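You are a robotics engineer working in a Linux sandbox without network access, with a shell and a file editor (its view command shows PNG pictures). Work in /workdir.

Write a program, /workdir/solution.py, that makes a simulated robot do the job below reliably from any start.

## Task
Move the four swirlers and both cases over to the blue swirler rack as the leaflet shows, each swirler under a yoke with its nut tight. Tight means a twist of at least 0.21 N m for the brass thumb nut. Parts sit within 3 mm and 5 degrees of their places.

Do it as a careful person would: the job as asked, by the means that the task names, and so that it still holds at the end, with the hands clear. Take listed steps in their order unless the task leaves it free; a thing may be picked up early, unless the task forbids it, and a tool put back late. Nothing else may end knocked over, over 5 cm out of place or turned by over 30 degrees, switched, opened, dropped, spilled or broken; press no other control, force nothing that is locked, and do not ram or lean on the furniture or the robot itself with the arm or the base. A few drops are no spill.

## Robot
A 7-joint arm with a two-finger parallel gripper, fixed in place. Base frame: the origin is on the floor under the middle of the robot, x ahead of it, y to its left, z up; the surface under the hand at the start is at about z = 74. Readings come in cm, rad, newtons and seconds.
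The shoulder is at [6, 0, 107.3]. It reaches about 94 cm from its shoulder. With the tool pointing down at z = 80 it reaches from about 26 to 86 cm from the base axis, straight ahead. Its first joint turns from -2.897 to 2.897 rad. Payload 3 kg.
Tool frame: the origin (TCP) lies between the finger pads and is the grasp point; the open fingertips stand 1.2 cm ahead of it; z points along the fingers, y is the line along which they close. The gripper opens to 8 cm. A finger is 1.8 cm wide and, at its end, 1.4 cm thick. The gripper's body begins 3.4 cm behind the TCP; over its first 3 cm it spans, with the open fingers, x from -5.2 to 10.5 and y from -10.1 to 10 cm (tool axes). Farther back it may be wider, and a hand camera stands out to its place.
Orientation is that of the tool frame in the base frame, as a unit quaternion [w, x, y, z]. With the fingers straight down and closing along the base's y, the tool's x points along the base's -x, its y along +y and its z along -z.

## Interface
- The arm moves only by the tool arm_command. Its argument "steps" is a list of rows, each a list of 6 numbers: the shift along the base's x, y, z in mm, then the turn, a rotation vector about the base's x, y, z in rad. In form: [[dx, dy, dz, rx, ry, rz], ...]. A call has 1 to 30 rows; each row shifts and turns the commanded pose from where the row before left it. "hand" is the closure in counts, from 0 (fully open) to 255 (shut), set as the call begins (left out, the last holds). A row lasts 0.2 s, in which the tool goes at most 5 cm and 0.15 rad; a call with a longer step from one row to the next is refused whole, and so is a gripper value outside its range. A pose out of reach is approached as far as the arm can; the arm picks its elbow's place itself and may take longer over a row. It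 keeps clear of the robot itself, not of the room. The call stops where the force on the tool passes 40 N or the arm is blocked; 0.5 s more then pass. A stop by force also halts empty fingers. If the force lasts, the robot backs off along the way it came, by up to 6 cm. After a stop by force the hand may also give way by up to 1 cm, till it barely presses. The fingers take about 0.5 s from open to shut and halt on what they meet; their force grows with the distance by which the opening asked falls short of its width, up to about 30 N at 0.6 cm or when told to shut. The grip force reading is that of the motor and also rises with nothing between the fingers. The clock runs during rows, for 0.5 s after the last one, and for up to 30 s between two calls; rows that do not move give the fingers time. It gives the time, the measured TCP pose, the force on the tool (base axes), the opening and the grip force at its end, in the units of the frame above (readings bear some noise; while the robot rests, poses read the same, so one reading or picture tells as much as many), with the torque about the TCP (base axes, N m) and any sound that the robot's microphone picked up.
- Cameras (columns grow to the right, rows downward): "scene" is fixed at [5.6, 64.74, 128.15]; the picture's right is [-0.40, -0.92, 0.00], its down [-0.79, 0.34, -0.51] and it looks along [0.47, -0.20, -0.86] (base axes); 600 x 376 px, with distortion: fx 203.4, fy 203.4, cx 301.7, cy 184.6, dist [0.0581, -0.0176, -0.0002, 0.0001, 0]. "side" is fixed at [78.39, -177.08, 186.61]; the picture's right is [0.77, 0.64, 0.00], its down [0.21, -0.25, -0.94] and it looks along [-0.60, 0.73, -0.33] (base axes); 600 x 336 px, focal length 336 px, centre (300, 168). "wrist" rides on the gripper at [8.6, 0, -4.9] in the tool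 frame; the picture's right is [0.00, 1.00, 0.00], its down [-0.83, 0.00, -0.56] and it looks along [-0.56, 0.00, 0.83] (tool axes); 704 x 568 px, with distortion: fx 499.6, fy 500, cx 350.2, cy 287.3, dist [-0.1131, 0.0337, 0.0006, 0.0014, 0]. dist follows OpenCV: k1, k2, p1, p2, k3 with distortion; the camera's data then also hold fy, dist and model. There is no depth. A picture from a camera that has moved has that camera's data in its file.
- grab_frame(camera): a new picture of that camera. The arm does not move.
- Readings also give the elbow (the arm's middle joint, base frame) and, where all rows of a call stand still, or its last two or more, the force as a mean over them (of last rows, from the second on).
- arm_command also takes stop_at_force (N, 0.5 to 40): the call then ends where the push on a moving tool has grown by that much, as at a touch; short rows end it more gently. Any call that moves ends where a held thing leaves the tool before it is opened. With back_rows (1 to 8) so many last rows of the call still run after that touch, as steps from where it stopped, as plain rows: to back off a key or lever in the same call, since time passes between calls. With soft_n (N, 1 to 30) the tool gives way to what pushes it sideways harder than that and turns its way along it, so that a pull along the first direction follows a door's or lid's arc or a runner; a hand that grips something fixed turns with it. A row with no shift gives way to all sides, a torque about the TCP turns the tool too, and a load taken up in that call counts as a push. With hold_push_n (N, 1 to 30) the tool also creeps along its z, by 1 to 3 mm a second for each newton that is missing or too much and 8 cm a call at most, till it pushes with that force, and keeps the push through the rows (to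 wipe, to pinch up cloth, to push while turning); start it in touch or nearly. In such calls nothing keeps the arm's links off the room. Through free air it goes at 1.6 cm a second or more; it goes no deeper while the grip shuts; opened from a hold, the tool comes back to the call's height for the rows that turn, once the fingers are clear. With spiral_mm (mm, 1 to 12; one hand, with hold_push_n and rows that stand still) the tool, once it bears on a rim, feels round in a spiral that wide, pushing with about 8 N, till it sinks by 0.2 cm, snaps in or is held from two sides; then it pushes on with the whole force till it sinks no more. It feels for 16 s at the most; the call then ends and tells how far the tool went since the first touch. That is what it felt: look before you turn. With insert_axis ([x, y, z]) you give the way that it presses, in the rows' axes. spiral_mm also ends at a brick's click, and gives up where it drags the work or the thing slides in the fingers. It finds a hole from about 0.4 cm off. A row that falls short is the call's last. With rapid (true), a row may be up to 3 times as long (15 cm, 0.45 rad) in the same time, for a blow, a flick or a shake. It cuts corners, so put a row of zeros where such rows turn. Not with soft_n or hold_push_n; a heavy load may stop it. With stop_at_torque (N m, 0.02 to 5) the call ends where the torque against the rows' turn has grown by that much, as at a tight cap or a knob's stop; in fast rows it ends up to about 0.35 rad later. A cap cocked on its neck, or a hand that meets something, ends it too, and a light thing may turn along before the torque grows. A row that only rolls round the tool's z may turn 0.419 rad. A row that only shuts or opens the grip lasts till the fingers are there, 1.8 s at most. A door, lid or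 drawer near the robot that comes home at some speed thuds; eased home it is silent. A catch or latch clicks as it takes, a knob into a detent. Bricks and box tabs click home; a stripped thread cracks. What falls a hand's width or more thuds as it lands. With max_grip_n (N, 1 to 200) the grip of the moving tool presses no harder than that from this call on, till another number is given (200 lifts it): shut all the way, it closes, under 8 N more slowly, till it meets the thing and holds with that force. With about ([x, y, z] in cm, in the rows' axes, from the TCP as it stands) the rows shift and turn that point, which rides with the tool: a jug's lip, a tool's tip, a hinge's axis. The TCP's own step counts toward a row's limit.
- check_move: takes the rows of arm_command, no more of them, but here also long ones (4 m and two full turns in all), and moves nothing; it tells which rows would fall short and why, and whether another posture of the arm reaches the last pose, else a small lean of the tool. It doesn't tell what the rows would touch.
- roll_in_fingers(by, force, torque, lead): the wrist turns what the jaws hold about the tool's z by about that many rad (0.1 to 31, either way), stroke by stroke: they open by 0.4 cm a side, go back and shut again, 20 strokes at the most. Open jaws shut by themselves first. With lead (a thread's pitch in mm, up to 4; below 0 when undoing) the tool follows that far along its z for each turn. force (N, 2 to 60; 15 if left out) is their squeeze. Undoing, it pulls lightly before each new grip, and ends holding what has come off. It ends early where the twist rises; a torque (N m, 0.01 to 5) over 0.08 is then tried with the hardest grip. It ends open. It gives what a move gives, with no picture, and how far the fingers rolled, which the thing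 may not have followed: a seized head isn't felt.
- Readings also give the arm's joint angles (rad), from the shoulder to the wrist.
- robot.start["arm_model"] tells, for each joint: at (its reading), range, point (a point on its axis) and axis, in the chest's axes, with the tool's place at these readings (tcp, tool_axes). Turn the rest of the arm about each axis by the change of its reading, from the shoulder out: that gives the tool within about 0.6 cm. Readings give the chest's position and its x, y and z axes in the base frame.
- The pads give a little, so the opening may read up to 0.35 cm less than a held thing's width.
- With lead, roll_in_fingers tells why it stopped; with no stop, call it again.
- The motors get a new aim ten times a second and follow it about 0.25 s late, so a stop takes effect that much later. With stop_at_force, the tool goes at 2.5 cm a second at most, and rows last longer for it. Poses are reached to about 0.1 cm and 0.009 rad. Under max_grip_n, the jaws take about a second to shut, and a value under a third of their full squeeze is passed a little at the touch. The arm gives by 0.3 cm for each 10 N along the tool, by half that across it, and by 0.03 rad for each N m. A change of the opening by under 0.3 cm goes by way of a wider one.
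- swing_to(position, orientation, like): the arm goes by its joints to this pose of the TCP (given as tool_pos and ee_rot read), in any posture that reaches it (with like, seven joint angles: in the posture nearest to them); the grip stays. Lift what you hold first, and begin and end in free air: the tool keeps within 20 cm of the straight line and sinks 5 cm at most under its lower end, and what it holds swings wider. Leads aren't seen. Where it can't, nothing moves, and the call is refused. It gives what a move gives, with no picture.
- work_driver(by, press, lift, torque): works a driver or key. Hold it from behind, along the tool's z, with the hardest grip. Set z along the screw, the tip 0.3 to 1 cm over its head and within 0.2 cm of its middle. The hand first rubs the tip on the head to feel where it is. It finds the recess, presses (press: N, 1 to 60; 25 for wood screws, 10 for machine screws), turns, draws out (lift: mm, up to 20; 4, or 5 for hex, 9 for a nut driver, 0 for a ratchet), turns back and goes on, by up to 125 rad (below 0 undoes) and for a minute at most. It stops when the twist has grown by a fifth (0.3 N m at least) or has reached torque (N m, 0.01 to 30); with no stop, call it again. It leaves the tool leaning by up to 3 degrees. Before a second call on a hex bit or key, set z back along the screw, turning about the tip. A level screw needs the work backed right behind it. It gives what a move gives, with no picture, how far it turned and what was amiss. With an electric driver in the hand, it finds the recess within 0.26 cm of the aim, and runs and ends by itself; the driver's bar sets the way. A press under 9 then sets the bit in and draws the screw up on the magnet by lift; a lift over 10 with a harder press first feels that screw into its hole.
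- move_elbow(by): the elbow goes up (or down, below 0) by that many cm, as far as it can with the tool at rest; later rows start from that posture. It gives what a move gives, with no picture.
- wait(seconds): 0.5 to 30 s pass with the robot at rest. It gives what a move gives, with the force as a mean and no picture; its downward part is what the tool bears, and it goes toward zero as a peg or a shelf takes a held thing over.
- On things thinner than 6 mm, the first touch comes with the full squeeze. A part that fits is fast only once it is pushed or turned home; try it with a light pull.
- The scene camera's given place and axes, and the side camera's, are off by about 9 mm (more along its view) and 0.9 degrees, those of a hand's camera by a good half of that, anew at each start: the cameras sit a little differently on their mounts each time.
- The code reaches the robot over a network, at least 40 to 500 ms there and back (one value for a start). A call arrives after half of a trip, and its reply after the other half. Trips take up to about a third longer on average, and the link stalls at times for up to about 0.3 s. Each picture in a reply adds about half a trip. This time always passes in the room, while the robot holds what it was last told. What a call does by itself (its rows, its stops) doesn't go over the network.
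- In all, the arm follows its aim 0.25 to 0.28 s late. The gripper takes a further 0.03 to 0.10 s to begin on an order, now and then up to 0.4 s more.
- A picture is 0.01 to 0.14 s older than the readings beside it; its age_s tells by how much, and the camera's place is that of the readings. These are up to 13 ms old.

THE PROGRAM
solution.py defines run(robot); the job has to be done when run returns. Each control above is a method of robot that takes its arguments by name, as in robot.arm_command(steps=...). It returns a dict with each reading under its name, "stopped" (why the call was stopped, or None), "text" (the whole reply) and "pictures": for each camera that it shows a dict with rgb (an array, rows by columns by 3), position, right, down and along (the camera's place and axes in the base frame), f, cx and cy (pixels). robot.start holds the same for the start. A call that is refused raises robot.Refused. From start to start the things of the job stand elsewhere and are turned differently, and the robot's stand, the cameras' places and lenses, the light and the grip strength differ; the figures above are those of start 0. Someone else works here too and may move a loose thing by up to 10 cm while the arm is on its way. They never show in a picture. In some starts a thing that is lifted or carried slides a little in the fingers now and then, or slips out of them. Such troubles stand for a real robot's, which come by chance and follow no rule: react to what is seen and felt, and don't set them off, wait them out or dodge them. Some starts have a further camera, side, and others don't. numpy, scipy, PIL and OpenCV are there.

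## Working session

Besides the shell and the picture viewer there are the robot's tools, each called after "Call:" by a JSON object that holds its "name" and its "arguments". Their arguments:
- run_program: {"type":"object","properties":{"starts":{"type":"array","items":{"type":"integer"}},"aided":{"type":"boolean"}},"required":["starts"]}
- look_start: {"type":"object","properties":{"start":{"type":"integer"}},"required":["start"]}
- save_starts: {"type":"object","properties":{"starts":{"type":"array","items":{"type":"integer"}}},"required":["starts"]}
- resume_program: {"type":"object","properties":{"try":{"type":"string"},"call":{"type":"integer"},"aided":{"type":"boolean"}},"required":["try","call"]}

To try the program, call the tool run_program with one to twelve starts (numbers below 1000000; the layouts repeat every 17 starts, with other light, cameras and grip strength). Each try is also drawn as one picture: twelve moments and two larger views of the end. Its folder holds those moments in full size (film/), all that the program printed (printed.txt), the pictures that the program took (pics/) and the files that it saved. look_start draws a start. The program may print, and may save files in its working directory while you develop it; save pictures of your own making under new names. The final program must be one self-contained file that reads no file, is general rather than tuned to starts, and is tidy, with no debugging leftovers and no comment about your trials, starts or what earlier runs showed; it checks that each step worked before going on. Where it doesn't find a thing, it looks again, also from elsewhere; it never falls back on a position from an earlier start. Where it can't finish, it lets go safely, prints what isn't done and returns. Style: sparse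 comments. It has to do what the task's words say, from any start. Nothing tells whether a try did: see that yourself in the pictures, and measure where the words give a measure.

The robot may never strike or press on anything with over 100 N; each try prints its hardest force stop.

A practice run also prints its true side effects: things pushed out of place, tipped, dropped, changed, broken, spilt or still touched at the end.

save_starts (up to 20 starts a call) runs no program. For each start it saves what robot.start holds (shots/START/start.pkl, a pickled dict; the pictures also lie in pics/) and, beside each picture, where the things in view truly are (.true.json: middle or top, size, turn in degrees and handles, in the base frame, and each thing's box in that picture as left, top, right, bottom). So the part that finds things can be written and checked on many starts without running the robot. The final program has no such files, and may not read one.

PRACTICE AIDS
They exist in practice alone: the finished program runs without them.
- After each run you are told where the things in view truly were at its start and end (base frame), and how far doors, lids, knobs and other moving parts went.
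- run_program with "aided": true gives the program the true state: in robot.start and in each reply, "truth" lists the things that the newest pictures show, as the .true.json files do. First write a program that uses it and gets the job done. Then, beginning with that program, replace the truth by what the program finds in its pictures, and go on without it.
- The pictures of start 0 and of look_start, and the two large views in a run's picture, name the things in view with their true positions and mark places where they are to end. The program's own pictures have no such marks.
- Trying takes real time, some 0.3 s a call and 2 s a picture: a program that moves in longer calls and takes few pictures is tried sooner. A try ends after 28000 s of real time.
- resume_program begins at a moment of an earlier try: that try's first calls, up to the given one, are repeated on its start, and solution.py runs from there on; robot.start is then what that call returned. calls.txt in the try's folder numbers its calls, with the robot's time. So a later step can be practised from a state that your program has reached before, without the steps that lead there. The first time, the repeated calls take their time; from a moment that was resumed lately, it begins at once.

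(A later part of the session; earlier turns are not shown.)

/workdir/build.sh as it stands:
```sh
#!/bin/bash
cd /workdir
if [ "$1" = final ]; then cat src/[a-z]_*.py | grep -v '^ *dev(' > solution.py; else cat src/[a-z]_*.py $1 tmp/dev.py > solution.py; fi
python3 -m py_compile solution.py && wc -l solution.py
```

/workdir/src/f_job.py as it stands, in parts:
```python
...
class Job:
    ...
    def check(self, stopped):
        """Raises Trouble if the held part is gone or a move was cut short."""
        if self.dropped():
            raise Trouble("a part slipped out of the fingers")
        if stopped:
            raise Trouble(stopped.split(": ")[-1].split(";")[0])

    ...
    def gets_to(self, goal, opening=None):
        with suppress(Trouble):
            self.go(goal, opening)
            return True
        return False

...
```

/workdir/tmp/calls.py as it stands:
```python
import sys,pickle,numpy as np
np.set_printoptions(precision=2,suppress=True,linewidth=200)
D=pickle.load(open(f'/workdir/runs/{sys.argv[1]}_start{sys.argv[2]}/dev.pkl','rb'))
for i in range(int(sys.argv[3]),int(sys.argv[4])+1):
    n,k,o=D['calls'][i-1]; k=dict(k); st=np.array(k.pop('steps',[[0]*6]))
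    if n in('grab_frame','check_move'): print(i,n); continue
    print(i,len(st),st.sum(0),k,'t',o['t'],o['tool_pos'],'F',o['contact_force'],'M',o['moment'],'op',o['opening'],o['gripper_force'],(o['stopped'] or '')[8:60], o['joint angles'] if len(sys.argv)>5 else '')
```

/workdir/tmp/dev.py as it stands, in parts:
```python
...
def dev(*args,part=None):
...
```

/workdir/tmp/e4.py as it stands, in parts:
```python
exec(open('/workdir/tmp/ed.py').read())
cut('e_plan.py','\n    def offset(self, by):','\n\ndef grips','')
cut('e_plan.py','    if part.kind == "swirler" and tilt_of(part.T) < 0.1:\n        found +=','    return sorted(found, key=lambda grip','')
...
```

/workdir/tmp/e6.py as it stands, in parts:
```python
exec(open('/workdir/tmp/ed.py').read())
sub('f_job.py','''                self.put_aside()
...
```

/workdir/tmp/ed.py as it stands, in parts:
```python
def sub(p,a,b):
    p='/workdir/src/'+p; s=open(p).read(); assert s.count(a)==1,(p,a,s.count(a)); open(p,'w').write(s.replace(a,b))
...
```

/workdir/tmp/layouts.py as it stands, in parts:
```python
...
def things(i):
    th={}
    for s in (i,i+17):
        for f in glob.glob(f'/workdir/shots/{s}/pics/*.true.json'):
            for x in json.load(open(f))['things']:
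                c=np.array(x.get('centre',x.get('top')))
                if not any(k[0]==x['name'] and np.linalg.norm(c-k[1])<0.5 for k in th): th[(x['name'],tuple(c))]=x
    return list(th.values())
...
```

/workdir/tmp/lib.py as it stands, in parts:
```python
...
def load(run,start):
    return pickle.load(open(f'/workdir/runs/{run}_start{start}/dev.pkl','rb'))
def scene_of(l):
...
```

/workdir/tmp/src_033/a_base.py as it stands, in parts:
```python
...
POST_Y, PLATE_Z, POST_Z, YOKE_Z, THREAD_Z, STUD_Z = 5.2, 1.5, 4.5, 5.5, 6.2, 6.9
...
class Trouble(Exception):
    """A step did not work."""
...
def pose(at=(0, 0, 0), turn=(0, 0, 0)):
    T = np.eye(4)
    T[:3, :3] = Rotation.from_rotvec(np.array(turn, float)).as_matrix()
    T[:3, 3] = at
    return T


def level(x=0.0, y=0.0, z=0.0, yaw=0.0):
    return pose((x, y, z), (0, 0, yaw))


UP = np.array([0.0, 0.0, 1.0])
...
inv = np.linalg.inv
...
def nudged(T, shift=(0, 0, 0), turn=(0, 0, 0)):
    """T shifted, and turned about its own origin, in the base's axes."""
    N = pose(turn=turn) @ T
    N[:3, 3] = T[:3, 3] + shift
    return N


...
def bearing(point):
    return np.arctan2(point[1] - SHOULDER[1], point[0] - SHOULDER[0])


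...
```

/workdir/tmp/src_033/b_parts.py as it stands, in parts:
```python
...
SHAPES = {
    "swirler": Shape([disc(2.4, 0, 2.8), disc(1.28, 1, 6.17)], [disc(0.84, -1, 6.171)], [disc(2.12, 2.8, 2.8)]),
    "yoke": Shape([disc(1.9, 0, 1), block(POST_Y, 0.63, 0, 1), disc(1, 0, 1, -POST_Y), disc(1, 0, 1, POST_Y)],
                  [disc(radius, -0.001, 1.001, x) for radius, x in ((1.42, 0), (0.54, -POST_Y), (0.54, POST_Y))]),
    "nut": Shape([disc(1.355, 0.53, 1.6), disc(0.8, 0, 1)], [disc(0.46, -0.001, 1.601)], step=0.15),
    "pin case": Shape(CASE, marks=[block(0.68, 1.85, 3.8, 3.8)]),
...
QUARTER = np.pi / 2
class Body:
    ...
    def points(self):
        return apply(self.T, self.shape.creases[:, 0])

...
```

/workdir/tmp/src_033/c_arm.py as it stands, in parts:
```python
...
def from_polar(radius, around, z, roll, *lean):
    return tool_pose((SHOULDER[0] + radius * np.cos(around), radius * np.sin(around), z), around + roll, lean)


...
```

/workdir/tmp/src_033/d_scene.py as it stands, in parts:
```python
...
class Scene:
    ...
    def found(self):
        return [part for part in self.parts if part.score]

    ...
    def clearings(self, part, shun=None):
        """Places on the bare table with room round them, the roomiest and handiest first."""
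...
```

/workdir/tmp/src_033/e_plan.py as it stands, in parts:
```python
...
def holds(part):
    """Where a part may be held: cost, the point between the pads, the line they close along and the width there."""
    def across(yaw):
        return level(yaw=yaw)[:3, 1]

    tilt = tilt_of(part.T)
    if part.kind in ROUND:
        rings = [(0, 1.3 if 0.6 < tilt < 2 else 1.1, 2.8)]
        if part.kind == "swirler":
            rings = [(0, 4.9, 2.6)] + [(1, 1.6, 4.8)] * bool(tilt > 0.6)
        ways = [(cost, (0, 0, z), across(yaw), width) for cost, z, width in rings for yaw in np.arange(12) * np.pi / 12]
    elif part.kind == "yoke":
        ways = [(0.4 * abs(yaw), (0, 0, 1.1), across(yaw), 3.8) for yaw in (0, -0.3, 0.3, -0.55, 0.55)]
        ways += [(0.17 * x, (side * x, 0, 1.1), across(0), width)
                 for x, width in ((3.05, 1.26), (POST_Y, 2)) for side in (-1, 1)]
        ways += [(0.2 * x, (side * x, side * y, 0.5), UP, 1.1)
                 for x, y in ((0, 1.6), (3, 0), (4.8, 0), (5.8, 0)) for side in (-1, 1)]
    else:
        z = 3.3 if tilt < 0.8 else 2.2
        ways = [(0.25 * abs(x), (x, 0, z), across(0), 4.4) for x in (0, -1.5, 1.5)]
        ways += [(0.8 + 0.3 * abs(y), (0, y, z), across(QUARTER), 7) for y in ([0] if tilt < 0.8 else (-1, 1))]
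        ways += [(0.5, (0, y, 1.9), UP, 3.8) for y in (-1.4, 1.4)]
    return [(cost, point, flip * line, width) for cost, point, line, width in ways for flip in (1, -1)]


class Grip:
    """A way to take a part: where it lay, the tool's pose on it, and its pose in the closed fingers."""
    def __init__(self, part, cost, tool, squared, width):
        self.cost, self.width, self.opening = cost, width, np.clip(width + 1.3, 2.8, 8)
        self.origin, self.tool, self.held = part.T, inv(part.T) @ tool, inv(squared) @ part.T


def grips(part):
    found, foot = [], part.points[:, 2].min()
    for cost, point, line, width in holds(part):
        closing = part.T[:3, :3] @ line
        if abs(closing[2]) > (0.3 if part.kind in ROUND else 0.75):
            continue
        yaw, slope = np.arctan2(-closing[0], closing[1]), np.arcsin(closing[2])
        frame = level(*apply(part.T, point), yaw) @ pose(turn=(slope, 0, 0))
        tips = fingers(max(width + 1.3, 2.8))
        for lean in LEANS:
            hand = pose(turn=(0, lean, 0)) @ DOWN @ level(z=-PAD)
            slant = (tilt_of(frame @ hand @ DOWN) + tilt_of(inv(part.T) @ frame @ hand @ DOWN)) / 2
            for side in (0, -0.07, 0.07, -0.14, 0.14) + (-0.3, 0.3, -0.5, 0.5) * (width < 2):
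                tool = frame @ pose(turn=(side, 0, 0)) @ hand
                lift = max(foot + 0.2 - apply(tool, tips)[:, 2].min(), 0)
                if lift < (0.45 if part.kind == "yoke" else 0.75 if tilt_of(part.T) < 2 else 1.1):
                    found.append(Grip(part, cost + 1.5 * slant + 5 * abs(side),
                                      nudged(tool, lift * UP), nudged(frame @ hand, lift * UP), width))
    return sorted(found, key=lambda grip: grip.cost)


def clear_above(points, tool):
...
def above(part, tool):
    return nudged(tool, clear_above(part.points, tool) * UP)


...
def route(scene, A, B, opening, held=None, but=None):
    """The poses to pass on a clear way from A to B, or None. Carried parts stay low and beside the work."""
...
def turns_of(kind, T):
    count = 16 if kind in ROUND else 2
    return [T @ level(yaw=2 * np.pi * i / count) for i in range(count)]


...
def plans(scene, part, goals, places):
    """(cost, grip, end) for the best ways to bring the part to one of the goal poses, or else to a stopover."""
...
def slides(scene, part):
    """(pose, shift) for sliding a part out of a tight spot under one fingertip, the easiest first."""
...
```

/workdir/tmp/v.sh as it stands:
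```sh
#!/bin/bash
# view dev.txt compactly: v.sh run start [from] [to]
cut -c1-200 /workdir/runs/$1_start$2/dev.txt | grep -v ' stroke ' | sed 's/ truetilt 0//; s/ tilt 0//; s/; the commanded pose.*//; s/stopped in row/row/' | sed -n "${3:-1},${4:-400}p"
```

```bash
cd /workdir && cat > tmp/t37.py <<'E'
exec(open('/workdir/tmp/lib.py').read())
import multiprocessing as mp
D=load('030','101'); l=[l for l in D['pics'] if l['state'] and sum(p[3] for p in l['state']['parts'])==8][0]; sc=scene_of(l); base=[p for p in sc.parts if p.placed]
home=from_polar(45,bearing(sc.rack.T[:3,3]),sc.z+18,0,0,0)
P={'pocket mid':(17.2,0,1.5),'pocket 1.2':(17,1.2,1.5),'pocket corner':(16.4,2.1,1.5),'pocket corner2':(18,-2.1,1.5),'plate back':(17,5.4,1.5),'plate back2':(14.8,5.4,1.5),'bar back':(6.8,5.2,2.7),'bar back off':(7.8,5.2,2.7),'bar front':(0,-5.2,2.7),'bar end':(12.6,5.2,2.7),'between 4':(0,4.2,2.7),'between 3':(0,3,2.5),'between 2':(0,2,2.5),'between -3':(0.5,-3,2.5),'behind':(0,8.3,0),'behind stud':(3.4,8.3,0),'behind end':(16,8.3,0),'front':(3.4,-7.9,0),'front2':(0,-9,0),'side':(22,0,0)}
def one(a):
    (x,y,z),turn=a
    T=pose(turn=turn)@pose(-SHAPES['nut'].middle); T=level(x,y,z-Body(SHAPES['nut'],T).points[:,2].min())@T
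    p=Body(SHAPES['nut'],sc.rack.T@T,'nut',1); sc.parts=base+[p]
    for c,g,e in plans(sc,p,turns_of('nut',sc.rack.T@level(10.2,POST_Y,THREAD_Z)),sc.clearings(p))[:8]:
        if route(sc,home,above(p,p.T@g.tool),g.opening): return f"{c:4.1f} "
    for t,s in slides(sc,p):
        if route(sc,home,nudged(t,UP),8): return 'slid '
    return ' --  '
turns=[(0,0,0),(np.pi,0,0),(QUARTER,0,0),(0,QUARTER,0)]
with mp.Pool(2) as Q: R=Q.map(one,[(v,t) for v in P.values() for t in turns],1)
for i,k in enumerate(P): print(f'{k:15s}',*R[4*i:4*i+4])
E
export OMP_NUM_THREADS=1 OPENBLAS_NUM_THREADS=1; python3 tmp/t37.py > tmp/m0.txt; cat > tmp/e7.py <<'E'
exec(open('/workdir/tmp/ed.py').read())
sub('e_plan.py','''        rings = [(0, 1.3 if 0.6 < tilt < 2 else 1.1, 2.8)]
''','''        rings = [(0, 1.3 if 0.6 < tilt < 2 else 1.1, 2.8)] + [(3, -0.53, 1.6)] * bool(tilt > 2.5)
''')
sub('e_plan.py','''inv(squared) @ part.T

''','''inv(squared) @ part.T

    def shallow(self):
        """The same grip with only the fingers' ends, for a nut that lies between higher things."""
        grip, back = copy.copy(self), level(z=0.7 + 0.29 * abs(self.held[2, 2]))
        grip.cost, grip.opening = self.cost + 2.5, self.width + 0.7
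        grip.tool, grip.held = self.tool @ inv(back), back @ self.held
        return grip

''')
sub('e_plan.py','''nudged(frame @ hand, lift * UP), width))
''','''nudged(frame @ hand, lift * UP), width))
                    if part.kind == "nut" and width > 2:
                        found.append(Grip(part, found[-1].cost, tool, frame @ hand, width).shallow())
''')
E
python3 tmp/e7.py; python3 tmp/t37.py > tmp/m1.txt; paste tmp/m0.txt <(cut -c16- tmp/m1.txt)
```

```text
Still running in the background as job /tmp/bash_jobs.1000/afe8260646a8 (pid 11253).
```

```bash
cat /tmp/bash_jobs.1000/afe8260646a8/std{out,err}
```

```text
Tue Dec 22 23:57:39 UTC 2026
pocket mid       --    --    --    --  	  2.9  11.5   --    6.9 
pocket 1.2       --    --    --    --  	  3.7  12.2   --   10.0 
pocket corner    --    --    --    --  	  3.7  13.8   --    9.5 
pocket corner2   --    --    --    --  	  2.9  11.5   --    8.1 
plate back       1.9  10.0   6.2   --  	  1.9  10.0   6.2   --  
plate back2      --    --    --    --  	  3.8   --    --    --  
bar back         --    --    --    --  	  --    --    --    --  
bar back off     --    --    --    --  	  --    --    --    --  
bar front        1.2   9.3  slid   5.3 	  1.2   9.3  slid   5.3 
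bar end          --    --    --    --  	  --    --    --    --  
between 4        --    --    --    --  	  --    --    --    --  
between 3        --    --    --    --  	  --    --    --    --  
between 2        --    --    --    --  	  --    --    --    --  
between -3       --    --    --    --  	  --    --    --    --  
behind           --    --    --    --  	  --    --    --    --  
behind stud      --    --    --    --  	  --    --    --    --  
behind end       --    --    --    --  	  --    --    --    --  
front            1.3   7.9   4.4  slid 	  1.3   7.9   4.4  slid 
front2           0.3   7.5   4.1  slid 	  0.3   7.5   4.1  slid 
side             0.7   7.8  slid   2.8 	  0.7   7.8  slid   2.8 
```

```bash
cd /workdir && cat > tmp/x_dn.py <<'E'


_put = Job.put
_rg = np.random.default_rng()
def put(self, base, place, depth):
    done = self.__dict__.setdefault("done", set())
    if self.part.kind == "nut" and depth and round(place[0, 3]) not in done:
        done.add(round(place[0, 3]))
        at = (np.sign(place[0, 3] + 5) * 17.2 + _rg.uniform(-0.5, 0.5), _rg.uniform(-2.5, 2.5), _rg.uniform(3.5, 6))
        T = place.copy(); T[:3, 3] = at
        if self.gets_to(base.T @ T @ inv(self.held)) or self.part and self.gets_to(nudged(base.T @ T @ inv(self.held), 2.5 * UP)):
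            dev("DROP", at)
            self.arm.grip(5); self.arm.grip(0)
        self.check(None)
        if not self.part: raise Trouble("gone")
    return _put(self, base, place, depth)
Job.put = put
_steps = Job.steps
Job.steps = lambda self: _steps(self)[:-3]
Job.tighten = lambda self, nut, x: None
E
./build.sh tmp/x_dn.py
```

```text
1891 solution.py
```

Call:
{"name": "run_program", "arguments": {"starts": [112,118,121], "aided": true}}

```text
start 112: the program ran to its end; ended at 799 s after 520 calls; force stops 0; side effects: none; picture: runs/034_start112/film.png
truly, at the start (base frame, cm): small swirler middle [12.2, 49.8, 77.1], turned -54.0 degrees; neck yoke middle [6.6, 43.3, 74.5], turned 29.0 degrees; small swirler middle [16.0, 57.2, 77.1], turned 76.0 degrees; neck yoke middle [16.3, 32.4, 74.5], turned 64.0 degrees; small swirler middle [20.1, 65.7, 77.1], turned -166.0 degrees; neck yoke middle [28.1, 22.5, 74.5], turned -157.0 degrees; small swirler middle [6.7, 61.9, 77.1], turned -66.0 degrees; neck yoke middle [41.1, 9.9, 74.5], turned 42.0 degrees; pin case middle [56.1, 6.5, 75.9], turned -40.0 degrees; target case middle [63.1, 12.8, 75.9], turned -100.0 degrees; brass thumb nut middle [47.8, 11.5, 74.8], turned -41.0 degrees; brass thumb nut middle [54.3, 17.7, 74.8], turned -16.0 degrees; brass thumb nut middle [71.5, 32.4, 74.8], turned 71.0 degrees; brass thumb nut middle [64.7, 26.4, 74.8], turned 165.0 degrees; leaflet middle [49.4, 49.1, 91.3], turned -45.0 degrees; blue swirler rack middle [35.4, 35.1, 77.4], turned -45.0 degrees
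truly, at the end (base frame, cm): small swirler middle [42.6, 27.8, 78.6], turned -123.0 degrees; neck yoke middle [28.2, 42.3, 79.0], turned -45.0 degrees; small swirler middle [37.8, 32.7, 78.6], turned 31.0 degrees; neck yoke middle [37.7, 32.7, 79.0], turned -45.0 degrees; small swirler middle [28.2, 42.3, 78.6], turned 172.0 degrees; neck yoke middle [42.6, 27.9, 79.0], turned 134.0 degrees; small swirler middle [33.0, 37.4, 78.6], turned 119.0 degrees; neck yoke middle [33.0, 37.4, 79.0], turned 135.0 degrees; pin case middle [56.1, 6.5, 75.9], turned -40.0 degrees; target case middle [63.1, 12.8, 75.9], turned -100.0 degrees; brass thumb nut middle [46.3, 31.5, 81.0], turned 51.0 degrees; brass thumb nut middle [41.4, 36.3, 81.0], turned 24.0 degrees; brass thumb nut middle [31.8, 46.0, 81.0], turned -61.0 degrees; brass thumb nut middle [36.6, 41.2, 81.0], turned 42.0 degrees; leaflet middle [49.4, 49.1, 91.3], turned -45.0 degrees; blue swirler rack middle [35.4, 35.1, 77.4], turned -45.0 degrees
All parts are in their places and the nuts are tight.

start 118: the program ran to its end; ended at 645 s after 342 calls; force stops 1, the hardest at 40 N; side effects: none; picture: runs/034_start118/film.png
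truly, at the start (base frame, cm): small swirler middle [41.7, 36.4, 77.1], turned -114.0 degrees; neck yoke middle [74.4, 48.2, 74.5], turned 147.0 degrees; small swirler middle [47.1, 44.5, 77.1], turned -137.0 degrees; neck yoke middle [42.1, 15.8, 74.5], turned -2.0 degrees; small swirler middle [55.1, 38.2, 77.1], turned -81.0 degrees; neck yoke middle [41.6, 1.8, 74.5], turned 2.0 degrees; small swirler middle [38.1, 45.8, 77.1], turned 107.0 degrees; neck yoke middle [41.1, -16.0, 74.5], turned -2.0 degrees; pin case middle [51.4, -28.2, 75.9], turned 157.0 degrees; target case middle [60.0, -25.4, 75.9], turned -76.0 degrees; brass thumb nut middle [53.2, -17.6, 74.8], turned 71.0 degrees; brass thumb nut middle [63.8, -16.7, 74.8], turned -8.0 degrees; brass thumb nut middle [71.6, -21.2, 74.8], turned 156.0 degrees; brass thumb nut middle [35.5, -5.0, 74.8], turned 84.0 degrees
truly, at the end (base frame, cm): small swirler middle [54.8, -0.4, 78.6], turned -159.0 degrees; neck yoke middle [54.8, 6.3, 79.0], turned 90.0 degrees; small swirler middle [54.8, 13.1, 78.6], turned -159.0 degrees; neck yoke middle [54.7, 13.2, 79.0], turned -90.0 degrees; small swirler middle [54.9, 20.0, 78.6], turned -104.0 degrees; neck yoke middle [54.9, 19.9, 79.0], turned -90.0 degrees; small swirler middle [54.8, 6.4, 78.6], turned 62.0 degrees; neck yoke middle [54.8, -0.4, 79.0], turned 90.0 degrees; pin case middle [51.4, -28.2, 75.9], turned 157.0 degrees; target case middle [60.0, -25.4, 75.9], turned -76.0 degrees; brass thumb nut middle [65.2, -7.6, 75.4], turned 94.0 degrees; brass thumb nut middle [63.8, -16.7, 74.8], turned -8.0 degrees; brass thumb nut middle [71.6, -21.2, 74.8], turned 156.0 degrees; brass thumb nut middle [60.0, -0.4, 81.0], turned 108.0 degrees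; leaflet middle [74.7, 9.8, 91.3], turned -90.0 degrees; blue swirler rack middle [54.8, 9.8, 77.4], turned -90.0 degrees
Stopped: the nut is out of the hand's reach. Not done: nut 2, nut 3, nut 4.

start 121: the program ran to its end; ended at 685 s after 415 calls; force stops 0; side effects: none; picture: runs/034_start121/film.png
truly, at the start (base frame, cm): small swirler middle [22.7, 56.8, 77.1], turned -157.0 degrees; neck yoke middle [26.6, 31.3, 74.5], turned -151.0 degrees; small swirler middle [13.1, 63.3, 77.1], turned 77.0 degrees; neck yoke middle [32.8, 37.1, 74.5], turned -133.0 degrees; small swirler middle [33.9, 63.2, 77.1], turned 73.0 degrees; neck yoke middle [38.7, 25.7, 74.5], turned -22.0 degrees; small swirler middle [29.3, 70.2, 77.1], turned 170.0 degrees; neck yoke middle [52.7, 13.5, 74.5], turned 46.0 degrees; pin case middle [68.7, 11.1, 75.9], turned -86.0 degrees; target case middle [79.7, 30.1, 75.9], turned -108.0 degrees; brass thumb nut middle [69.4, 26.1, 74.8], turned -46.0 degrees; brass thumb nut middle [63.6, 3.6, 74.8], turned 154.0 degrees; brass thumb nut middle [45.1, 13.3, 74.8], turned 135.0 degrees; brass thumb nut middle [60.3, -2.0, 74.8], turned 1.0 degrees; blue swirler rack middle [46.0, 38.6, 77.4], turned -45.0 degrees; leaflet middle [60.0, 52.7, 91.3], turned -45.0 degrees
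truly, at the end (base frame, cm): small swirler middle [53.2, 31.4, 78.6], turned 158.0 degrees; neck yoke middle [53.2, 31.4, 79.0], turned 135.0 degrees; small swirler middle [48.4, 36.2, 78.6], turned 32.0 degrees; neck yoke middle [38.7, 45.8, 79.0], turned -45.0 degrees; small swirler middle [43.6, 41.0, 78.6], turned 73.0 degrees; neck yoke middle [48.4, 36.2, 79.0], turned -45.0 degrees; small swirler middle [38.8, 45.8, 78.6], turned 146.0 degrees; neck yoke middle [43.6, 40.9, 79.0], turned 135.0 degrees; pin case middle [68.7, 11.1, 75.9], turned -86.0 degrees; target case middle [79.7, 30.1, 75.9], turned -108.0 degrees; brass thumb nut middle [42.5, 49.5, 81.0], turned 0.0 degrees; brass thumb nut middle [47.3, 44.7, 81.0], turned 115.0 degrees; brass thumb nut middle [56.9, 35.1, 81.0], turned 9.0 degrees; brass thumb nut middle [52.1, 39.9, 81.0], turned 9.0 degrees; blue swirler rack middle [46.0, 38.6, 77.4], turned -45.0 degrees; leaflet middle [60.0, 52.7, 91.3], turned -45.0 degrees
All parts are in their places and the nuts are tight.
```

```bash
cd /workdir; for s in 112 118 121; do echo == $s; tmp/v.sh 034 $s 1 2000| grep -A400 -m1 ' DROP ' | grep -E 'DROP|TROUBLE|plan|closed|confirm|NOTE|draw' | grep -v slipped | sed 's/^[0-9]*s //; s/ err.*//; s/\(\.[0-9]\)[0-9] /\1 /g; s/\(closed [0-9.]*\).*/\1/' | cut -c1-120 | head -40; done
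```

```text
== 112
c302 p79 DROP [17.2 1.9 5.64]
c314 p82 plan 3.4 [49.3 0.5 77.9 -0.5 0.0 -0.00] 2.8 | nut [17.3 1.9 2.30] tilt 1
c322 p84 closed 2.6
c334 p87 confirm 0.9 0.0 | nut [10.2 5.2 7.00]
c335 p87 plan 0.1 [51.5 0.3 75.4 -1.1 0.0 -0.00] 2.8 | nut [25.7 1.1 0.80]
c343 p89 closed 2.7
c346 p90 DROP [17.4 -1.0 4.40]
c358 p93 plan 3.0 [46.7 0.4 77.9 1.0 -0.0 -0.00] 2.8 | nut [17.5 -0.8 2.29] tilt 1
c366 p95 closed 2.6
c374 p97 NOTE row 6: it sank and bears again, or is held from two sides
c381 p98 confirm 0.9 0.0 | nut [3.4 5.1 7.00]
c382 p98 plan 0.4 [64.4 0.4 75.5 1.6 -0.0 -0.20] 2.8 | nut [26.9 14.6 0.80]
c391 p100 closed 2.7
c394 p101 DROP [17.6 -0.5 5.50]
c406 p104 plan 2.9 [47.0 0.4 77.9 1.2 -0.0 -0.00] 2.8 | nut [17.6 -0.6 2.30]
c414 p106 closed 2.6
c427 p109 confirm 0.9 0.0 | nut [-3.3 5.2 7.00]
c427 p109 plan inf None None | nut [27.4 23.7 0.80]
c428 p109 draw 0.0 [72.9 0.4 77.0 -0.1 0.0 -0.40] [-0.0 -4.0 0.00]
c443 p111 drawn [0.1 -0.2 4.80] None
c446 p112 plan 1.6 [71.3 0.4 76.1 2.7 -0.1 0.40] 2.8 | nut [30.2 20.9 0.80]
c466 p114 closed 2.6
c469 p115 TROUBLE gone
c490 p120 plan 1.6 [71.5 0.4 76.1 2.7 -0.1 0.40] 2.8 | nut [30.1 21.1 0.80]
c500 p122 closed 2.6
c518 p125 confirm 0.9 0.0 | nut [-10.2 5.2 7.00]
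== 118
c237 p59 DROP [16.8 2.1 5.53]
c249 p62 plan 5.1 [51.3 -0.1 77.9 -0.1 0.0 -0.00] 2.8 | nut [16.8 2.1 2.31]
c257 p64 closed 2.6
c269 p67 confirm 0.9 0.0 | nut [10.2 5.2 7.00]
c270 p67 plan 0.0 [50.4 -0.3 75.4 -0.4 -0.0 -0.00] 2.8 | nut [27.4 -1.5 0.80]
c278 p69 closed 2.6
c281 p70 DROP [16.8 -0.3 4.81]
c293 p73 plan 2.9 [48.6 -0.1 77.9 0.9 -0.0 -0.00] 2.8 | nut [16.7 -0.6 2.31]
c301 p75 closed 2.6
c304 p76 NOTE row 15: the held thing left the tool
c313 p79 plan inf None None | nut [17.3 10.4 1.52] tilt 90
c313 p79 TROUBLE the nut is out of the hand's reach
c322 p82 plan inf None None | nut [17.3 10.4 1.52] tilt 90
c322 p82 TROUBLE the nut is out of the hand's reach
c331 p85 plan inf None None | nut [17.3 10.4 1.52] tilt 90
c331 p85 TROUBLE the nut is out of the hand's reach
c340 p88 plan inf None None | nut [17.3 10.4 1.52] tilt 90
c340 p88 TROUBLE the nut is out of the hand's reach
== 121
c245 p62 DROP [17.5 1.5 5.06]
c257 p65 plan 3.7 [59.8 0.4 77.9 1.1 -0.0 -0.00] 2.8 | nut [17.4 1.4 2.32] tilt 1
c265 p67 closed 2.6
c277 p70 confirm 0.9 0.0 | nut [10.2 5.2 7.00]
c278 p70 plan 0.0 [54.3 -0.0 75.4 0.0 0.0 -0.00] 2.8 | nut [38.8 -18.5 0.80]
c286 p72 closed 2.7
c289 p73 DROP [16.9 -0.9 4.16]
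c301 p76 plan 2.9 [57.3 0.4 77.9 0.9 -0.0 -0.00] 2.8 | nut [16.8 -0.9 2.33] tilt 1
c309 p78 closed 2.6
c322 p81 confirm 0.9 0.0 | nut [3.4 5.2 7.00]
c323 p81 plan 0.0 [57.6 0.0 75.4 0.2 0.0 -0.00] 2.8 | nut [37.2 -12.3 0.80]
c331 p83 closed 2.7
c334 p84 DROP [17.0 1.8 4.50]
c346 p87 plan 3.7 [59.9 0.4 77.9 1.2 -0.0 -0.00] 2.8 | nut [16.9 1.7 2.34] tilt 1
c354 p89 closed 2.6
c367 p92 confirm 0.9 0.0 | nut [-3.4 5.2 7.00]
c368 p92 plan 0.0 [68.5 0.3 75.4 0.6 0.0 -0.00] 2.8 | nut [25.4 7.7 0.80]
c376 p94 closed 2.6
c380 p95 DROP [-17.3 -1.6 5.82]
c392 p98 plan 2.8 [56.2 1.0 77.9 -0.8 0.0 -0.00] 2.8 | nut [-17.3 -1.6 2.35]
c400 p100 closed 2.6
c413 p103 confirm 0.9 0.0 | nut [-10.2 5.2 7.00]
```

```bash
cd /workdir && ls && wc -l src/*.py && cat build.sh && python3 tmp/calls.py 034 118 296 310
```

```text
__pycache__
build.sh
pics
runs
shots
solution.py
src
start0
tmp
  328 src/a_base.py
  283 src/b_parts.py
  147 src/c_arm.py
  224 src/d_scene.py
  361 src/e_plan.py
  481 src/f_job.py
 1824 total
#!/bin/bash
cd /workdir
if [ "$1" = final ]; then cat src/[a-z]_*.py | grep -v '^ *dev(' > solution.py; else cat src/[a-z]_*.py $1 tmp/dev.py > solution.py; fi
python3 -m py_compile solution.py && wc -l solution.py
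296 grab_frame
297 check_move
298 3 [  0.14   0.04 -42.85   0.     0.     0.  ] {'stop_at_force': 8, 'hand': 143} t 468.0 [54.2, -6.98, 79.05] F [-0.1, -0.1, 0.1] M [0.0, 0.01, 0.0] op 3.53 0.1  
299 grab_frame
300 5 [ -0.02  -0.06 -13.11   0.     0.     0.  ] {'stop_at_force': 6} t 470.2 [54.13, -6.99, 77.81] F [0.8, -0.1, -0.2] M [0.01, 0.03, -0.01] op 3.53 0.1  
301 1 [0. 0. 0. 0. 0. 0.] {'hand': 255} t 471.3 [54.12, -6.99, 77.79] F [-0.4, -0.2, 0.8] M [-0.03, 0.0, 0.01] op 2.61 43.4  
302 grab_frame
303 check_move
304 20 [ 58.12 133.6   61.84   0.     0.    -0.67] {} t 477.7 [59.87, 0.83, 85.34] F [-1.1, 0.5, -0.6] M [-0.06, -0.02, 0.01] op 0.0 30.9 in row 15: the held thing left the tool; the command 
305 check_move
306 6 [45.51  0.87 80.52 -0.04  0.5  -0.12] {'hand': 0} t 479.9 [64.43, 0.69, 93.59] F [0.0, -0.1, 0.7] M [-0.03, 0.0, 0.01] op 8.0 0.0  
307 grab_frame
308 check_move
309 12 [-57.96 -48.13  -0.87   0.29  -0.37   1.3 ] {'hand': 0} t 483.6 [58.56, -4.1, 93.28] F [-0.3, 0.2, -0.1] M [0.01, 0.0, 0.01] op 8.0 0.0  
310 grab_frame
```

```bash
cd /workdir && cat src/e_plan.py
```

```text
# ---------------------------------------------------------------- planning

def shell(xs, ys, zs, step):
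    points = lattice(*(span(*ends, step) for ends in (xs, ys, zs)))
    return points[((points == points.min(0)) | (points == points.max(0))).any(1)]


HAND = np.r_[lattice(span(-2, 2, 0.6), span(-10.1, 10.1, 0.6), [-3.4]),
             shell((-2.2, 2.2), (-10.3, 10.3), (-12.6, -4.2), 1.3),
             shell((-5.3, -3), (-1.3, 1.3), (-8.4, -4.1), 0.9),
             shell((2, 9), (-1, 1), (-10.5, -7), 1.2),
             shell((4, 9), (-3, 3), (-15, -11), 2),
             apply(pose(CAMERA, (0, -0.594, 0)), shell((-1.3, 1.3), (-1.7, 1.7), (-4.6, 0.2), 0.7))]
LEANS = span(-0.9, 0.9, 0.1)
UPPER_ARM, FOREARM, CRANK, LINK = 32.7, 39.3, 0.21, 5.3


def fingers(opening):
    return np.r_[finger(opening, -1), finger(opening, 1)]


def wrist(tools, twist=0.0):
    """The wrist's centre, and the centres of balls of radius LINK that cover the arm's last links."""
    at, along = tools[:, :3, 3], tools[:, :3, 2]
    angle = last_joint(tools, at - SHOULDER) + twist
    axis = np.sin(angle)[:, None] * tools[:, :3, 0] + np.cos(angle)[:, None] * tools[:, :3, 1]
    top = at - 20.7 * along
    centre = top + 8.8 * np.cross(axis, along)
    balls = [top + z * along for z in (7.7, 2, -4)] + [centre + y * axis for y in (0, 4, 7.5)] + [(top + centre) / 2]
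    return centre, np.stack(balls, 1)


def posture(tools):
    """The arm's stretch and the wrist's bend and twist for each tool pose, with the elbow at its highest."""
    way, along = wrist(tools)[0] - SHOULDER, tools[:, :3, 2]
    stretch, ahead = norm(way, axis=1), unit(way * (1 - UP))
    corner = np.arccos(np.clip((FOREARM ** 2 + stretch ** 2 - UPPER_ARM ** 2) / (2 * FOREARM * stretch), -1, 1))
    slope = corner - np.arcsin(way[:, 2] / stretch) + CRANK
    bend = np.arctan2(-along[:, 2], (along * ahead).sum(1)) - slope
    forearm = np.cos(slope)[:, None] * ahead - np.sin(slope)[:, None] * UP
    kink = norm(np.cross(forearm, along), axis=1)
    return stretch, bend, wrap(last_joint(tools, forearm) - last_joint(tools, way), np.pi) * kink / (kink + 0.12)


def spare_reach(tools):
    """How far each pose is from stretching or folding the arm fully, or bending the wrist back to its end."""
    stretch, bend, _ = posture(np.array(tools))
    return np.min([71.2 - stretch, stretch - 22, 5 * (bend + 0.55)], axis=0)


def likely_twists(tools):
    """The wrist's twists to allow for once the elbow has been raised."""
    usual = posture(tools)[2]
    return 0, usual - 0.15, usual + 0.15


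def link_room(scene, tools, twists):
    """For each tool pose, the least gap round the arm's last links over some twists of the wrist."""
    balls = np.concatenate([wrist(np.array(tools), twist)[1] for twist in twists], axis=1)
    return np.min([body.distance(balls, 9).min(1) for body in scene.fixed[1:3] + scene.pots], axis=0) - LINK


def gaps(points, bodies):
    flat = points.reshape(-1, 3)
    middle, radius = flat.mean(0), norm(flat - flat.mean(0), axis=1).max()
    near = [body for body in bodies if body.distance(middle[None], 0) < radius + 3]
    return np.min([body.distance(points, 3).min(1) for body in near] + [np.full(len(points), 3.0)], axis=0)


def room(scene, tools, opening, held=None, but=None):
    """For each tool pose, the gap round the fingers and the points that they hold, and that round the hand."""
    tools, bodies = np.array(tools), scene.bodies(but)
    tips = fingers(opening) if held is None else np.r_[fingers(opening), held]
    tips, hand = (points @ tools[:, :3, :3].transpose(0, 2, 1) + tools[:, None, :3, 3] for points in (tips, HAND))
    links = link_room(scene, tools, likely_twists(tools))
    return gaps(tips, bodies), np.min([gaps(hand, bodies), hand[..., 2].min(1) - scene.z, links], axis=0)


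def strain(scene, tool, opening, rise, but=None):
    """How awkward it is to come down by rise to this pose; inf where it can't be done."""
    tools = [nudged(tool, z * UP) for z in span(0, rise, 2)]
    reach, roll = spare_reach(tools).min(), to_polar(tool)[3]
    if reach < 0 or not -1.9 < roll < 3.5:
        return np.inf
    tips, hand = np.min(room(scene, tools, opening, but=but), axis=1)
    if tips < 0.15 or hand < 0.35:
        return np.inf
    return 0.1 * abs(roll) + 2.5 * max(1.4 - hand, 0) ** 2 + 2 * max(0.35 - tips, 0) + 0.3 * max(1.5 - reach, 0)


def holds(part):
    """Where a part may be held: cost, the point between the pads, the line they close along and the width there."""
    def across(yaw):
        return level(yaw=yaw)[:3, 1]

    tilt = tilt_of(part.T)
    if part.kind in ROUND:
        rings = [(0, 1.3 if 0.6 < tilt < 2 else 1.1, 2.8)] + [(3, -0.53, 1.6)] * bool(tilt > 2.5)
        if part.kind == "swirler":
            rings = [(0, 4.9, 2.6)] + [(1, 1.6, 4.8)] * bool(tilt > 0.6)
        ways = [(cost, (0, 0, z), across(yaw), width) for cost, z, width in rings for yaw in np.arange(12) * np.pi / 12]
    elif part.kind == "yoke":
        ways = [(0.4 * abs(yaw), (0, 0, 1.1), across(yaw), 3.8) for yaw in (0, -0.3, 0.3, -0.55, 0.55)]
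        ways += [(0.17 * x, (side * x, 0, 1.1), across(0), width)
                 for x, width in ((3.05, 1.26), (POST_Y, 2)) for side in (-1, 1)]
        ways += [(0.2 * x, (side * x, side * y, 0.5), UP, 1.1)
                 for x, y in ((0, 1.6), (3, 0), (4.8, 0), (5.8, 0)) for side in (-1, 1)]
    else:
        z = 3.3 if tilt < 0.8 else 2.2
        ways = [(0.25 * abs(x), (x, 0, z), across(0), 4.4) for x in (0, -1.5, 1.5)]
        ways += [(0.8 + 0.3 * abs(y), (0, y, z), across(QUARTER), 7) for y in ([0] if tilt < 0.8 else (-1, 1))]
        ways += [(0.5, (0, y, 1.9), UP, 3.8) for y in (-1.4, 1.4)]
    return [(cost, point, flip * line, width) for cost, point, line, width in ways for flip in (1, -1)]


class Grip:
    """A way to take a part: where it lay, the tool's pose on it, and its pose in the closed fingers."""

    def __init__(self, part, cost, tool, squared, width):
        self.cost, self.width, self.opening = cost, width, np.clip(width + 1.3, 2.8, 8)
        self.origin, self.tool, self.held = part.T, inv(part.T) @ tool, inv(squared) @ part.T

    def shallow(self):
        """The same grip with only the fingers' ends, for a nut that lies between higher things."""
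        grip, back = copy.copy(self), level(z=0.7 + 0.29 * abs(self.held[2, 2]))
        grip.cost, grip.opening = self.cost + 2.5, self.width + 0.7
        grip.tool, grip.held = self.tool @ inv(back), back @ self.held
        return grip


def grips(part):
    found, foot = [], part.points[:, 2].min()
    for cost, point, line, width in holds(part):
        closing = part.T[:3, :3] @ line
        if abs(closing[2]) > (0.3 if part.kind in ROUND else 0.75):
            continue
        yaw, slope = np.arctan2(-closing[0], closing[1]), np.arcsin(closing[2])
        frame = level(*apply(part.T, point), yaw) @ pose(turn=(slope, 0, 0))
        tips = fingers(max(width + 1.3, 2.8))
        for lean in LEANS:
            hand = pose(turn=(0, lean, 0)) @ DOWN @ level(z=-PAD)
            slant = (tilt_of(frame @ hand @ DOWN) + tilt_of(inv(part.T) @ frame @ hand @ DOWN)) / 2
            for side in (0, -0.07, 0.07, -0.14, 0.14) + (-0.3, 0.3, -0.5, 0.5) * (width < 2):
                tool = frame @ pose(turn=(side, 0, 0)) @ hand
                lift = max(foot + 0.2 - apply(tool, tips)[:, 2].min(), 0)
                if lift < (0.45 if part.kind == "yoke" else 0.75 if tilt_of(part.T) < 2 else 1.1):
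                    found.append(Grip(part, cost + 1.5 * slant + 5 * abs(side),
                                      nudged(tool, lift * UP), nudged(frame @ hand, lift * UP), width))
                    if part.kind == "nut" and width > 2:
                        found.append(Grip(part, found[-1].cost, tool, frame @ hand, width).shallow())
    return sorted(found, key=lambda grip: grip.cost)


def clear_above(points, tool):
    """How far the tool must rise for its fingertips to be over some points."""
    return points[:, 2].max() + 2.1 - tool[2, 3]


def above(part, tool):
    return nudged(tool, clear_above(part.points, tool) * UP)


def path(A, B, step=1.5):
    length = norm(B[:3, 3] - A[:3, 3]) + 12 * norm((to_polar(B) - to_polar(A))[3:])
    return length, between(A, B, span(0, 1, step / max(length, step)))


def passable(scene, A, B, opening, held=None, but=None, margin=1.1, arriving=False):
    """Whether the straight way is clear; it may be tight where it begins and, when arriving, where it ends."""
    length, tools = path(A, B)
    if spare_reach(tools).min() < min(spare_reach([A])[0], 0) - 0.1:
        return False
    first, last = np.min(room(scene, [A, B], opening, held, but), axis=0)
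    slack = np.linspace(0, 0.08 * length, len(tools)) - 0.2
    need = np.minimum(np.minimum(first + slack, margin), max(last, 0.3) + slack[::-1] if arriving else np.inf)
    return all((np.min(room(scene, tools[i::4], opening, held, but), axis=0) > need[i::4]).all()
               for i in (2, 0, 1, 3) if i < len(tools))


def waypoints(scene, A, B, held):
    """Poses round both ends of a move and, for a carried part, round the rack."""
    def shifted(T, shifts):
        return [nudged(T, shift) for shift in shifts @ scene.rack.T[:3, :3].T if shift.any()]

    found, into = [], inv(scene.rack.T)
    for T in (A, B):
        x, y, _ = (into @ T)[:3, 3]
        aside, forward = np.sign(x) * span(0, 12 * (y > 10), 6), np.unique([0, -4, min(-4 - y, 0)])
        found += shifted(T, lattice(aside, forward, (0, 3, 7, 13, 20)))
    if held is not None:
        points = apply(into @ B, held)
        side = np.sign((into @ A)[0, 3])
        x, y = side * (RACK.high[0] + 1.5 - (side * points[:, 0]).min()), RACK.low[1] - 1.5 - points[:, 1].max()
        heights = np.r_[np.array([clear_above(apply(B, held), B) - 0.2, 3, 5.2]) - points[:, 2].min(), 0, 1.2]
        pocket = side * POCKETS["target case"] - points[:, 0].mean()
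        found += shifted(B, lattice((0, x, pocket), (0, y), heights)) + shifted(A, lattice((-7, 0, 7), (-7, 7), [0]))
    return found


def route(scene, A, B, opening, held=None, but=None):
    """The poses to pass on a clear way from A to B, or None. Carried parts stay low and beside the work."""
    poses = [A, B] + waypoints(scene, A, B, held)
    loads = np.array([apply(inv(scene.rack.T) @ T, np.zeros((1, 3)) if held is None else held) for T in poses])
    feet = np.c_[loads[..., :2].mean(1), loads[..., 2].min(1)]
    lengths = norm(feet[:, None] - feet, axis=2)
    if held is not None:
        x, y, z = np.linspace(feet[:, None], feet, 25).T
        over_work = (abs(x) < RACK.high[0] + 2) & (y > RACK.low[1] - 2)
        lengths *= np.mean(1 + 0.25 * z + over_work * (1 + 0.25 * np.clip(z - 3, 0, 9) ** 2), axis=2)
    clearance = np.min(room(scene, poses, opening, held, but), axis=0) * (spare_reach(poses) > 0)
    for margin, toll in ((1.1, 5), (0.4, 5), (0.4, 1e4)):
        usable = np.r_[True, True, clearance[2:] > margin]
        costs, clear = (lengths + toll) * np.outer(usable, usable), set()
        for _ in range(250):
            onward, way = dijkstra(costs, indices=1, return_predecessors=True)[1], [0]
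            if onward[0] < 0:
                break
            while way[-1] != 1:
                way.append(onward[way[-1]])
            for i, j in zip(way, way[1:]):
                if (i, j) not in clear and not passable(scene, poses[i], poses[j], opening, held, but, margin, j == 1):
                    costs[i, j] = costs[j, i] = 0
                    break
                clear.add((i, j))
            else:
                return [poses[i] for i in way[1:]]
    return None


def stages(scene, way):
    """Splits a way into runs, which are short where a badly placed forearm might meet something."""
    runs = [[]]
    for A, B in zip(way, way[1:]):
        tools = path(A, B, 4.5)[1][1:]
        tight = link_room(scene, tools, (-0.75, 0, 0.75)) < 0.5
        for i, T in enumerate(tools):
            if tight[i]:
                runs.append([])
            if tight[i:i + 2].any() or T is tools[-1]:
                runs[-1].append(T)
    return [run for run in runs if run]


def lookout(scene, part, tool, opening):
    """A pose over the tool's, from which the hand camera has the part in view, or None."""
    def worth(T):
        x, y, z = apply(inv(T), part.middle) - CAMERA
        centred = abs(np.arctan2(-x, z) - 0.55) + abs(np.arctan2(y, z))
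        return (min(np.min(room(scene, [T], opening)), 2) + 4 * min(scene.exposed(part, T), 0.85)
                - 2 * max(centred - 0.2, 0) - 0.08 * apart(T, tool))

    rise = max(scene.z + 9.5 - tool[2, 3], 4)
    shifts = lattice((0, -3, 3, -6, 6), (0, -3, -6), (rise, rise / 2)) @ scene.frame[:3, :3].T
    views = sorted((nudged(tool, shift) for shift in shifts), key=worth, reverse=True)
    return next((T for T in views if passable(scene, tool, T, opening)), None)


def best_end(scene, part, grip, ends):
    """(strain, pose) for the easiest of the poses in which the part might be left."""
    best, opening = (np.inf, None), grip.width + 0.8
    tools = np.reshape(ends, (-1, 4, 4)) @ inv(grip.held)
    lowest = (tools[:, 2, :3] @ fingers(opening).T).min(1) + tools[:, 2, 3]
    tools = tools[(tools[:, 2, 2] < -0.55) & (lowest > scene.z + 0.05)]
    for roll, tool in sorted(((abs(to_polar(tool)[3]), tool) for tool in tools), key=lambda pair: pair[0]):
        if 0.1 * roll < best[0]:
            best = min(best, (strain(scene, tool, opening, 3, part), tool @ grip.held), key=lambda pair: pair[0])
    return best


def turns_of(kind, T):
    count = 16 if kind in ROUND else 2
    return [T @ level(yaw=2 * np.pi * i / count) for i in range(count)]


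def stopovers(part, places):
    """Groups of poses on the bare table to leave a part in; one that has toppled may be righted in stages."""
    stances = [[level(yaw=yaw) for yaw in (0, -0.4, 0.4)]]
    axes = np.eye(3)[[0, 1] if part.kind in POCKETS else [1] if part.kind in ROUND else [0]]
    for tilt in (0.35, 1.15, 1.4) if part.kind == "yoke" else (0.35, 0.52, QUARTER, 1.83, 1.92, np.pi):
        if tilt_of(part.T) > max(tilt - 0.7, 0.6):
            leant = [pose(turn=tilt * axis) @ pose(-part.shape.middle) for axis in axes]
            stances.append([level(z=0.15 - Body(part.shape, T).points[:, 2].min(), yaw=yaw) @ T
                            for T in leant for yaw in np.arange(8) * np.pi / 4])
    return [level(*place, bearing(place)) @ np.concatenate([turns_of(part.kind, T) for T in poses])
            for poses in stances for place in places]


def plans(scene, part, goals, places):
    """(cost, grip, end) for the best ways to bring the part to one of the goal poses, or else to a stopover."""
    found, detours = [], []
    for grip in grips(part):
        if len(found) >= 3 and grip.cost > min(plan[0] for plan in found):
            break
        tool = part.T @ grip.tool
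        cost = grip.cost + strain(scene, tool, grip.opening, clear_above(part.points, tool))
        if cost < np.inf:
            more, end = best_end(scene, part, grip, goals * (grip.width > 2.2))
            if more < np.inf:
                found.append((cost + more, grip, end))
            else:
                detours.append((cost + 2, grip))
    groups = stopovers(part, places)
    for cost, grip in sorted(detours, key=lambda pair: pair[0]):
        for ends in groups:
            least = cost + 1.2 * tilt_of(ends[0])
            if sum(plan[0] < least + 0.5 for plan in found) >= 4:
                break
            more, end = best_end(scene, part, grip, ends)
            if more < np.inf:
                found.append((least + more, grip, end))
                break
    return sorted(found, key=lambda plan: plan[0])


def presses(scene, part, heading):
    """Poses that put one tip of the open fingers on a part, best behind its middle lest it tip; the easiest first."""
    top, found = np.array([*part.middle[:2], part.points[:, 2].max()]), []
    if part.kind == "yoke":
        top += min((1.9 * side * part.T[:3, 0] for side in (-1, 1)), key=lambda way: way @ (top - SHOULDER))
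    backs = {"nut": (0.4, 0.2, 0), "swirler": [1.0]}.get(part.kind, [0])
    for lean, side in sorted(lattice(LEANS[1:-1], (0, 0.08)), key=lambda slant: abs(slant) @ (1.5, 5)):
        least = 1.5 * abs(lean) + 5 * side
        if sum(cost < least for cost, _ in found) >= 10:
            break
        for yaw, tip in lattice(np.arange(48) * np.pi / 24, (-1, 1)):
            edge = level(-np.clip(6 * lean, -0.9, 0.9), 4.7 * tip, 1.2)
            centred = level(*top, yaw) @ pose(turn=(side * tip, 0, 0)) @ pose(turn=(0, lean, 0)) @ DOWN @ inv(edge)
            for i, back in enumerate(backs):
                tool = nudged(centred, -back * heading)
                cost = least + i + strain(scene, tool, 8, 1.5, part)
                if cost < np.inf:
                    found.append((cost, tool))
                    break
    return [tool for _, tool in sorted(found, key=lambda press: press[0])]


def ways_out(scene, part):
    """Shifts over the table that give a part more room, the best first."""
    def worth(shift):
        there = np.array([[*(part.middle + shift)[:2], scene.z + 3]])
        return (sum(min(body.distance(there, 20)[0], 12) for body in (scene.rack, scene.backdrop))
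                + min(2, *(body.distance(part.points + shift, 3).min() for body in scene.bodies(part)))
                - 0.25 * max(norm(there - SHOULDER), 65))

    shifts = [shift for length in (2, 4) for shift in rim(0, 0, 0, 0, length, 0, 2)[0]
              if scene.bare[norm((scene.cells - part.middle - shift)[:, :2], axis=1) < 4.5].mean() > 0.6
              and worth(shift) > worth(0) + 1]
    return sorted(shifts, key=worth, reverse=True)


def slides(scene, part):
    """(pose, shift) for sliding a part out of a tight spot under one fingertip, the easiest first."""
    shifts = ways_out(scene, part)
    for tool in presses(scene, part, unit(shifts[0]))[:20] if shifts else ():
        load = apply(inv(tool), part.points)
        for shift in shifts:
            if passable(scene, tool, nudged(tool, shift), 8, load, part, 0.35):
                yield tool, shift
                break
```

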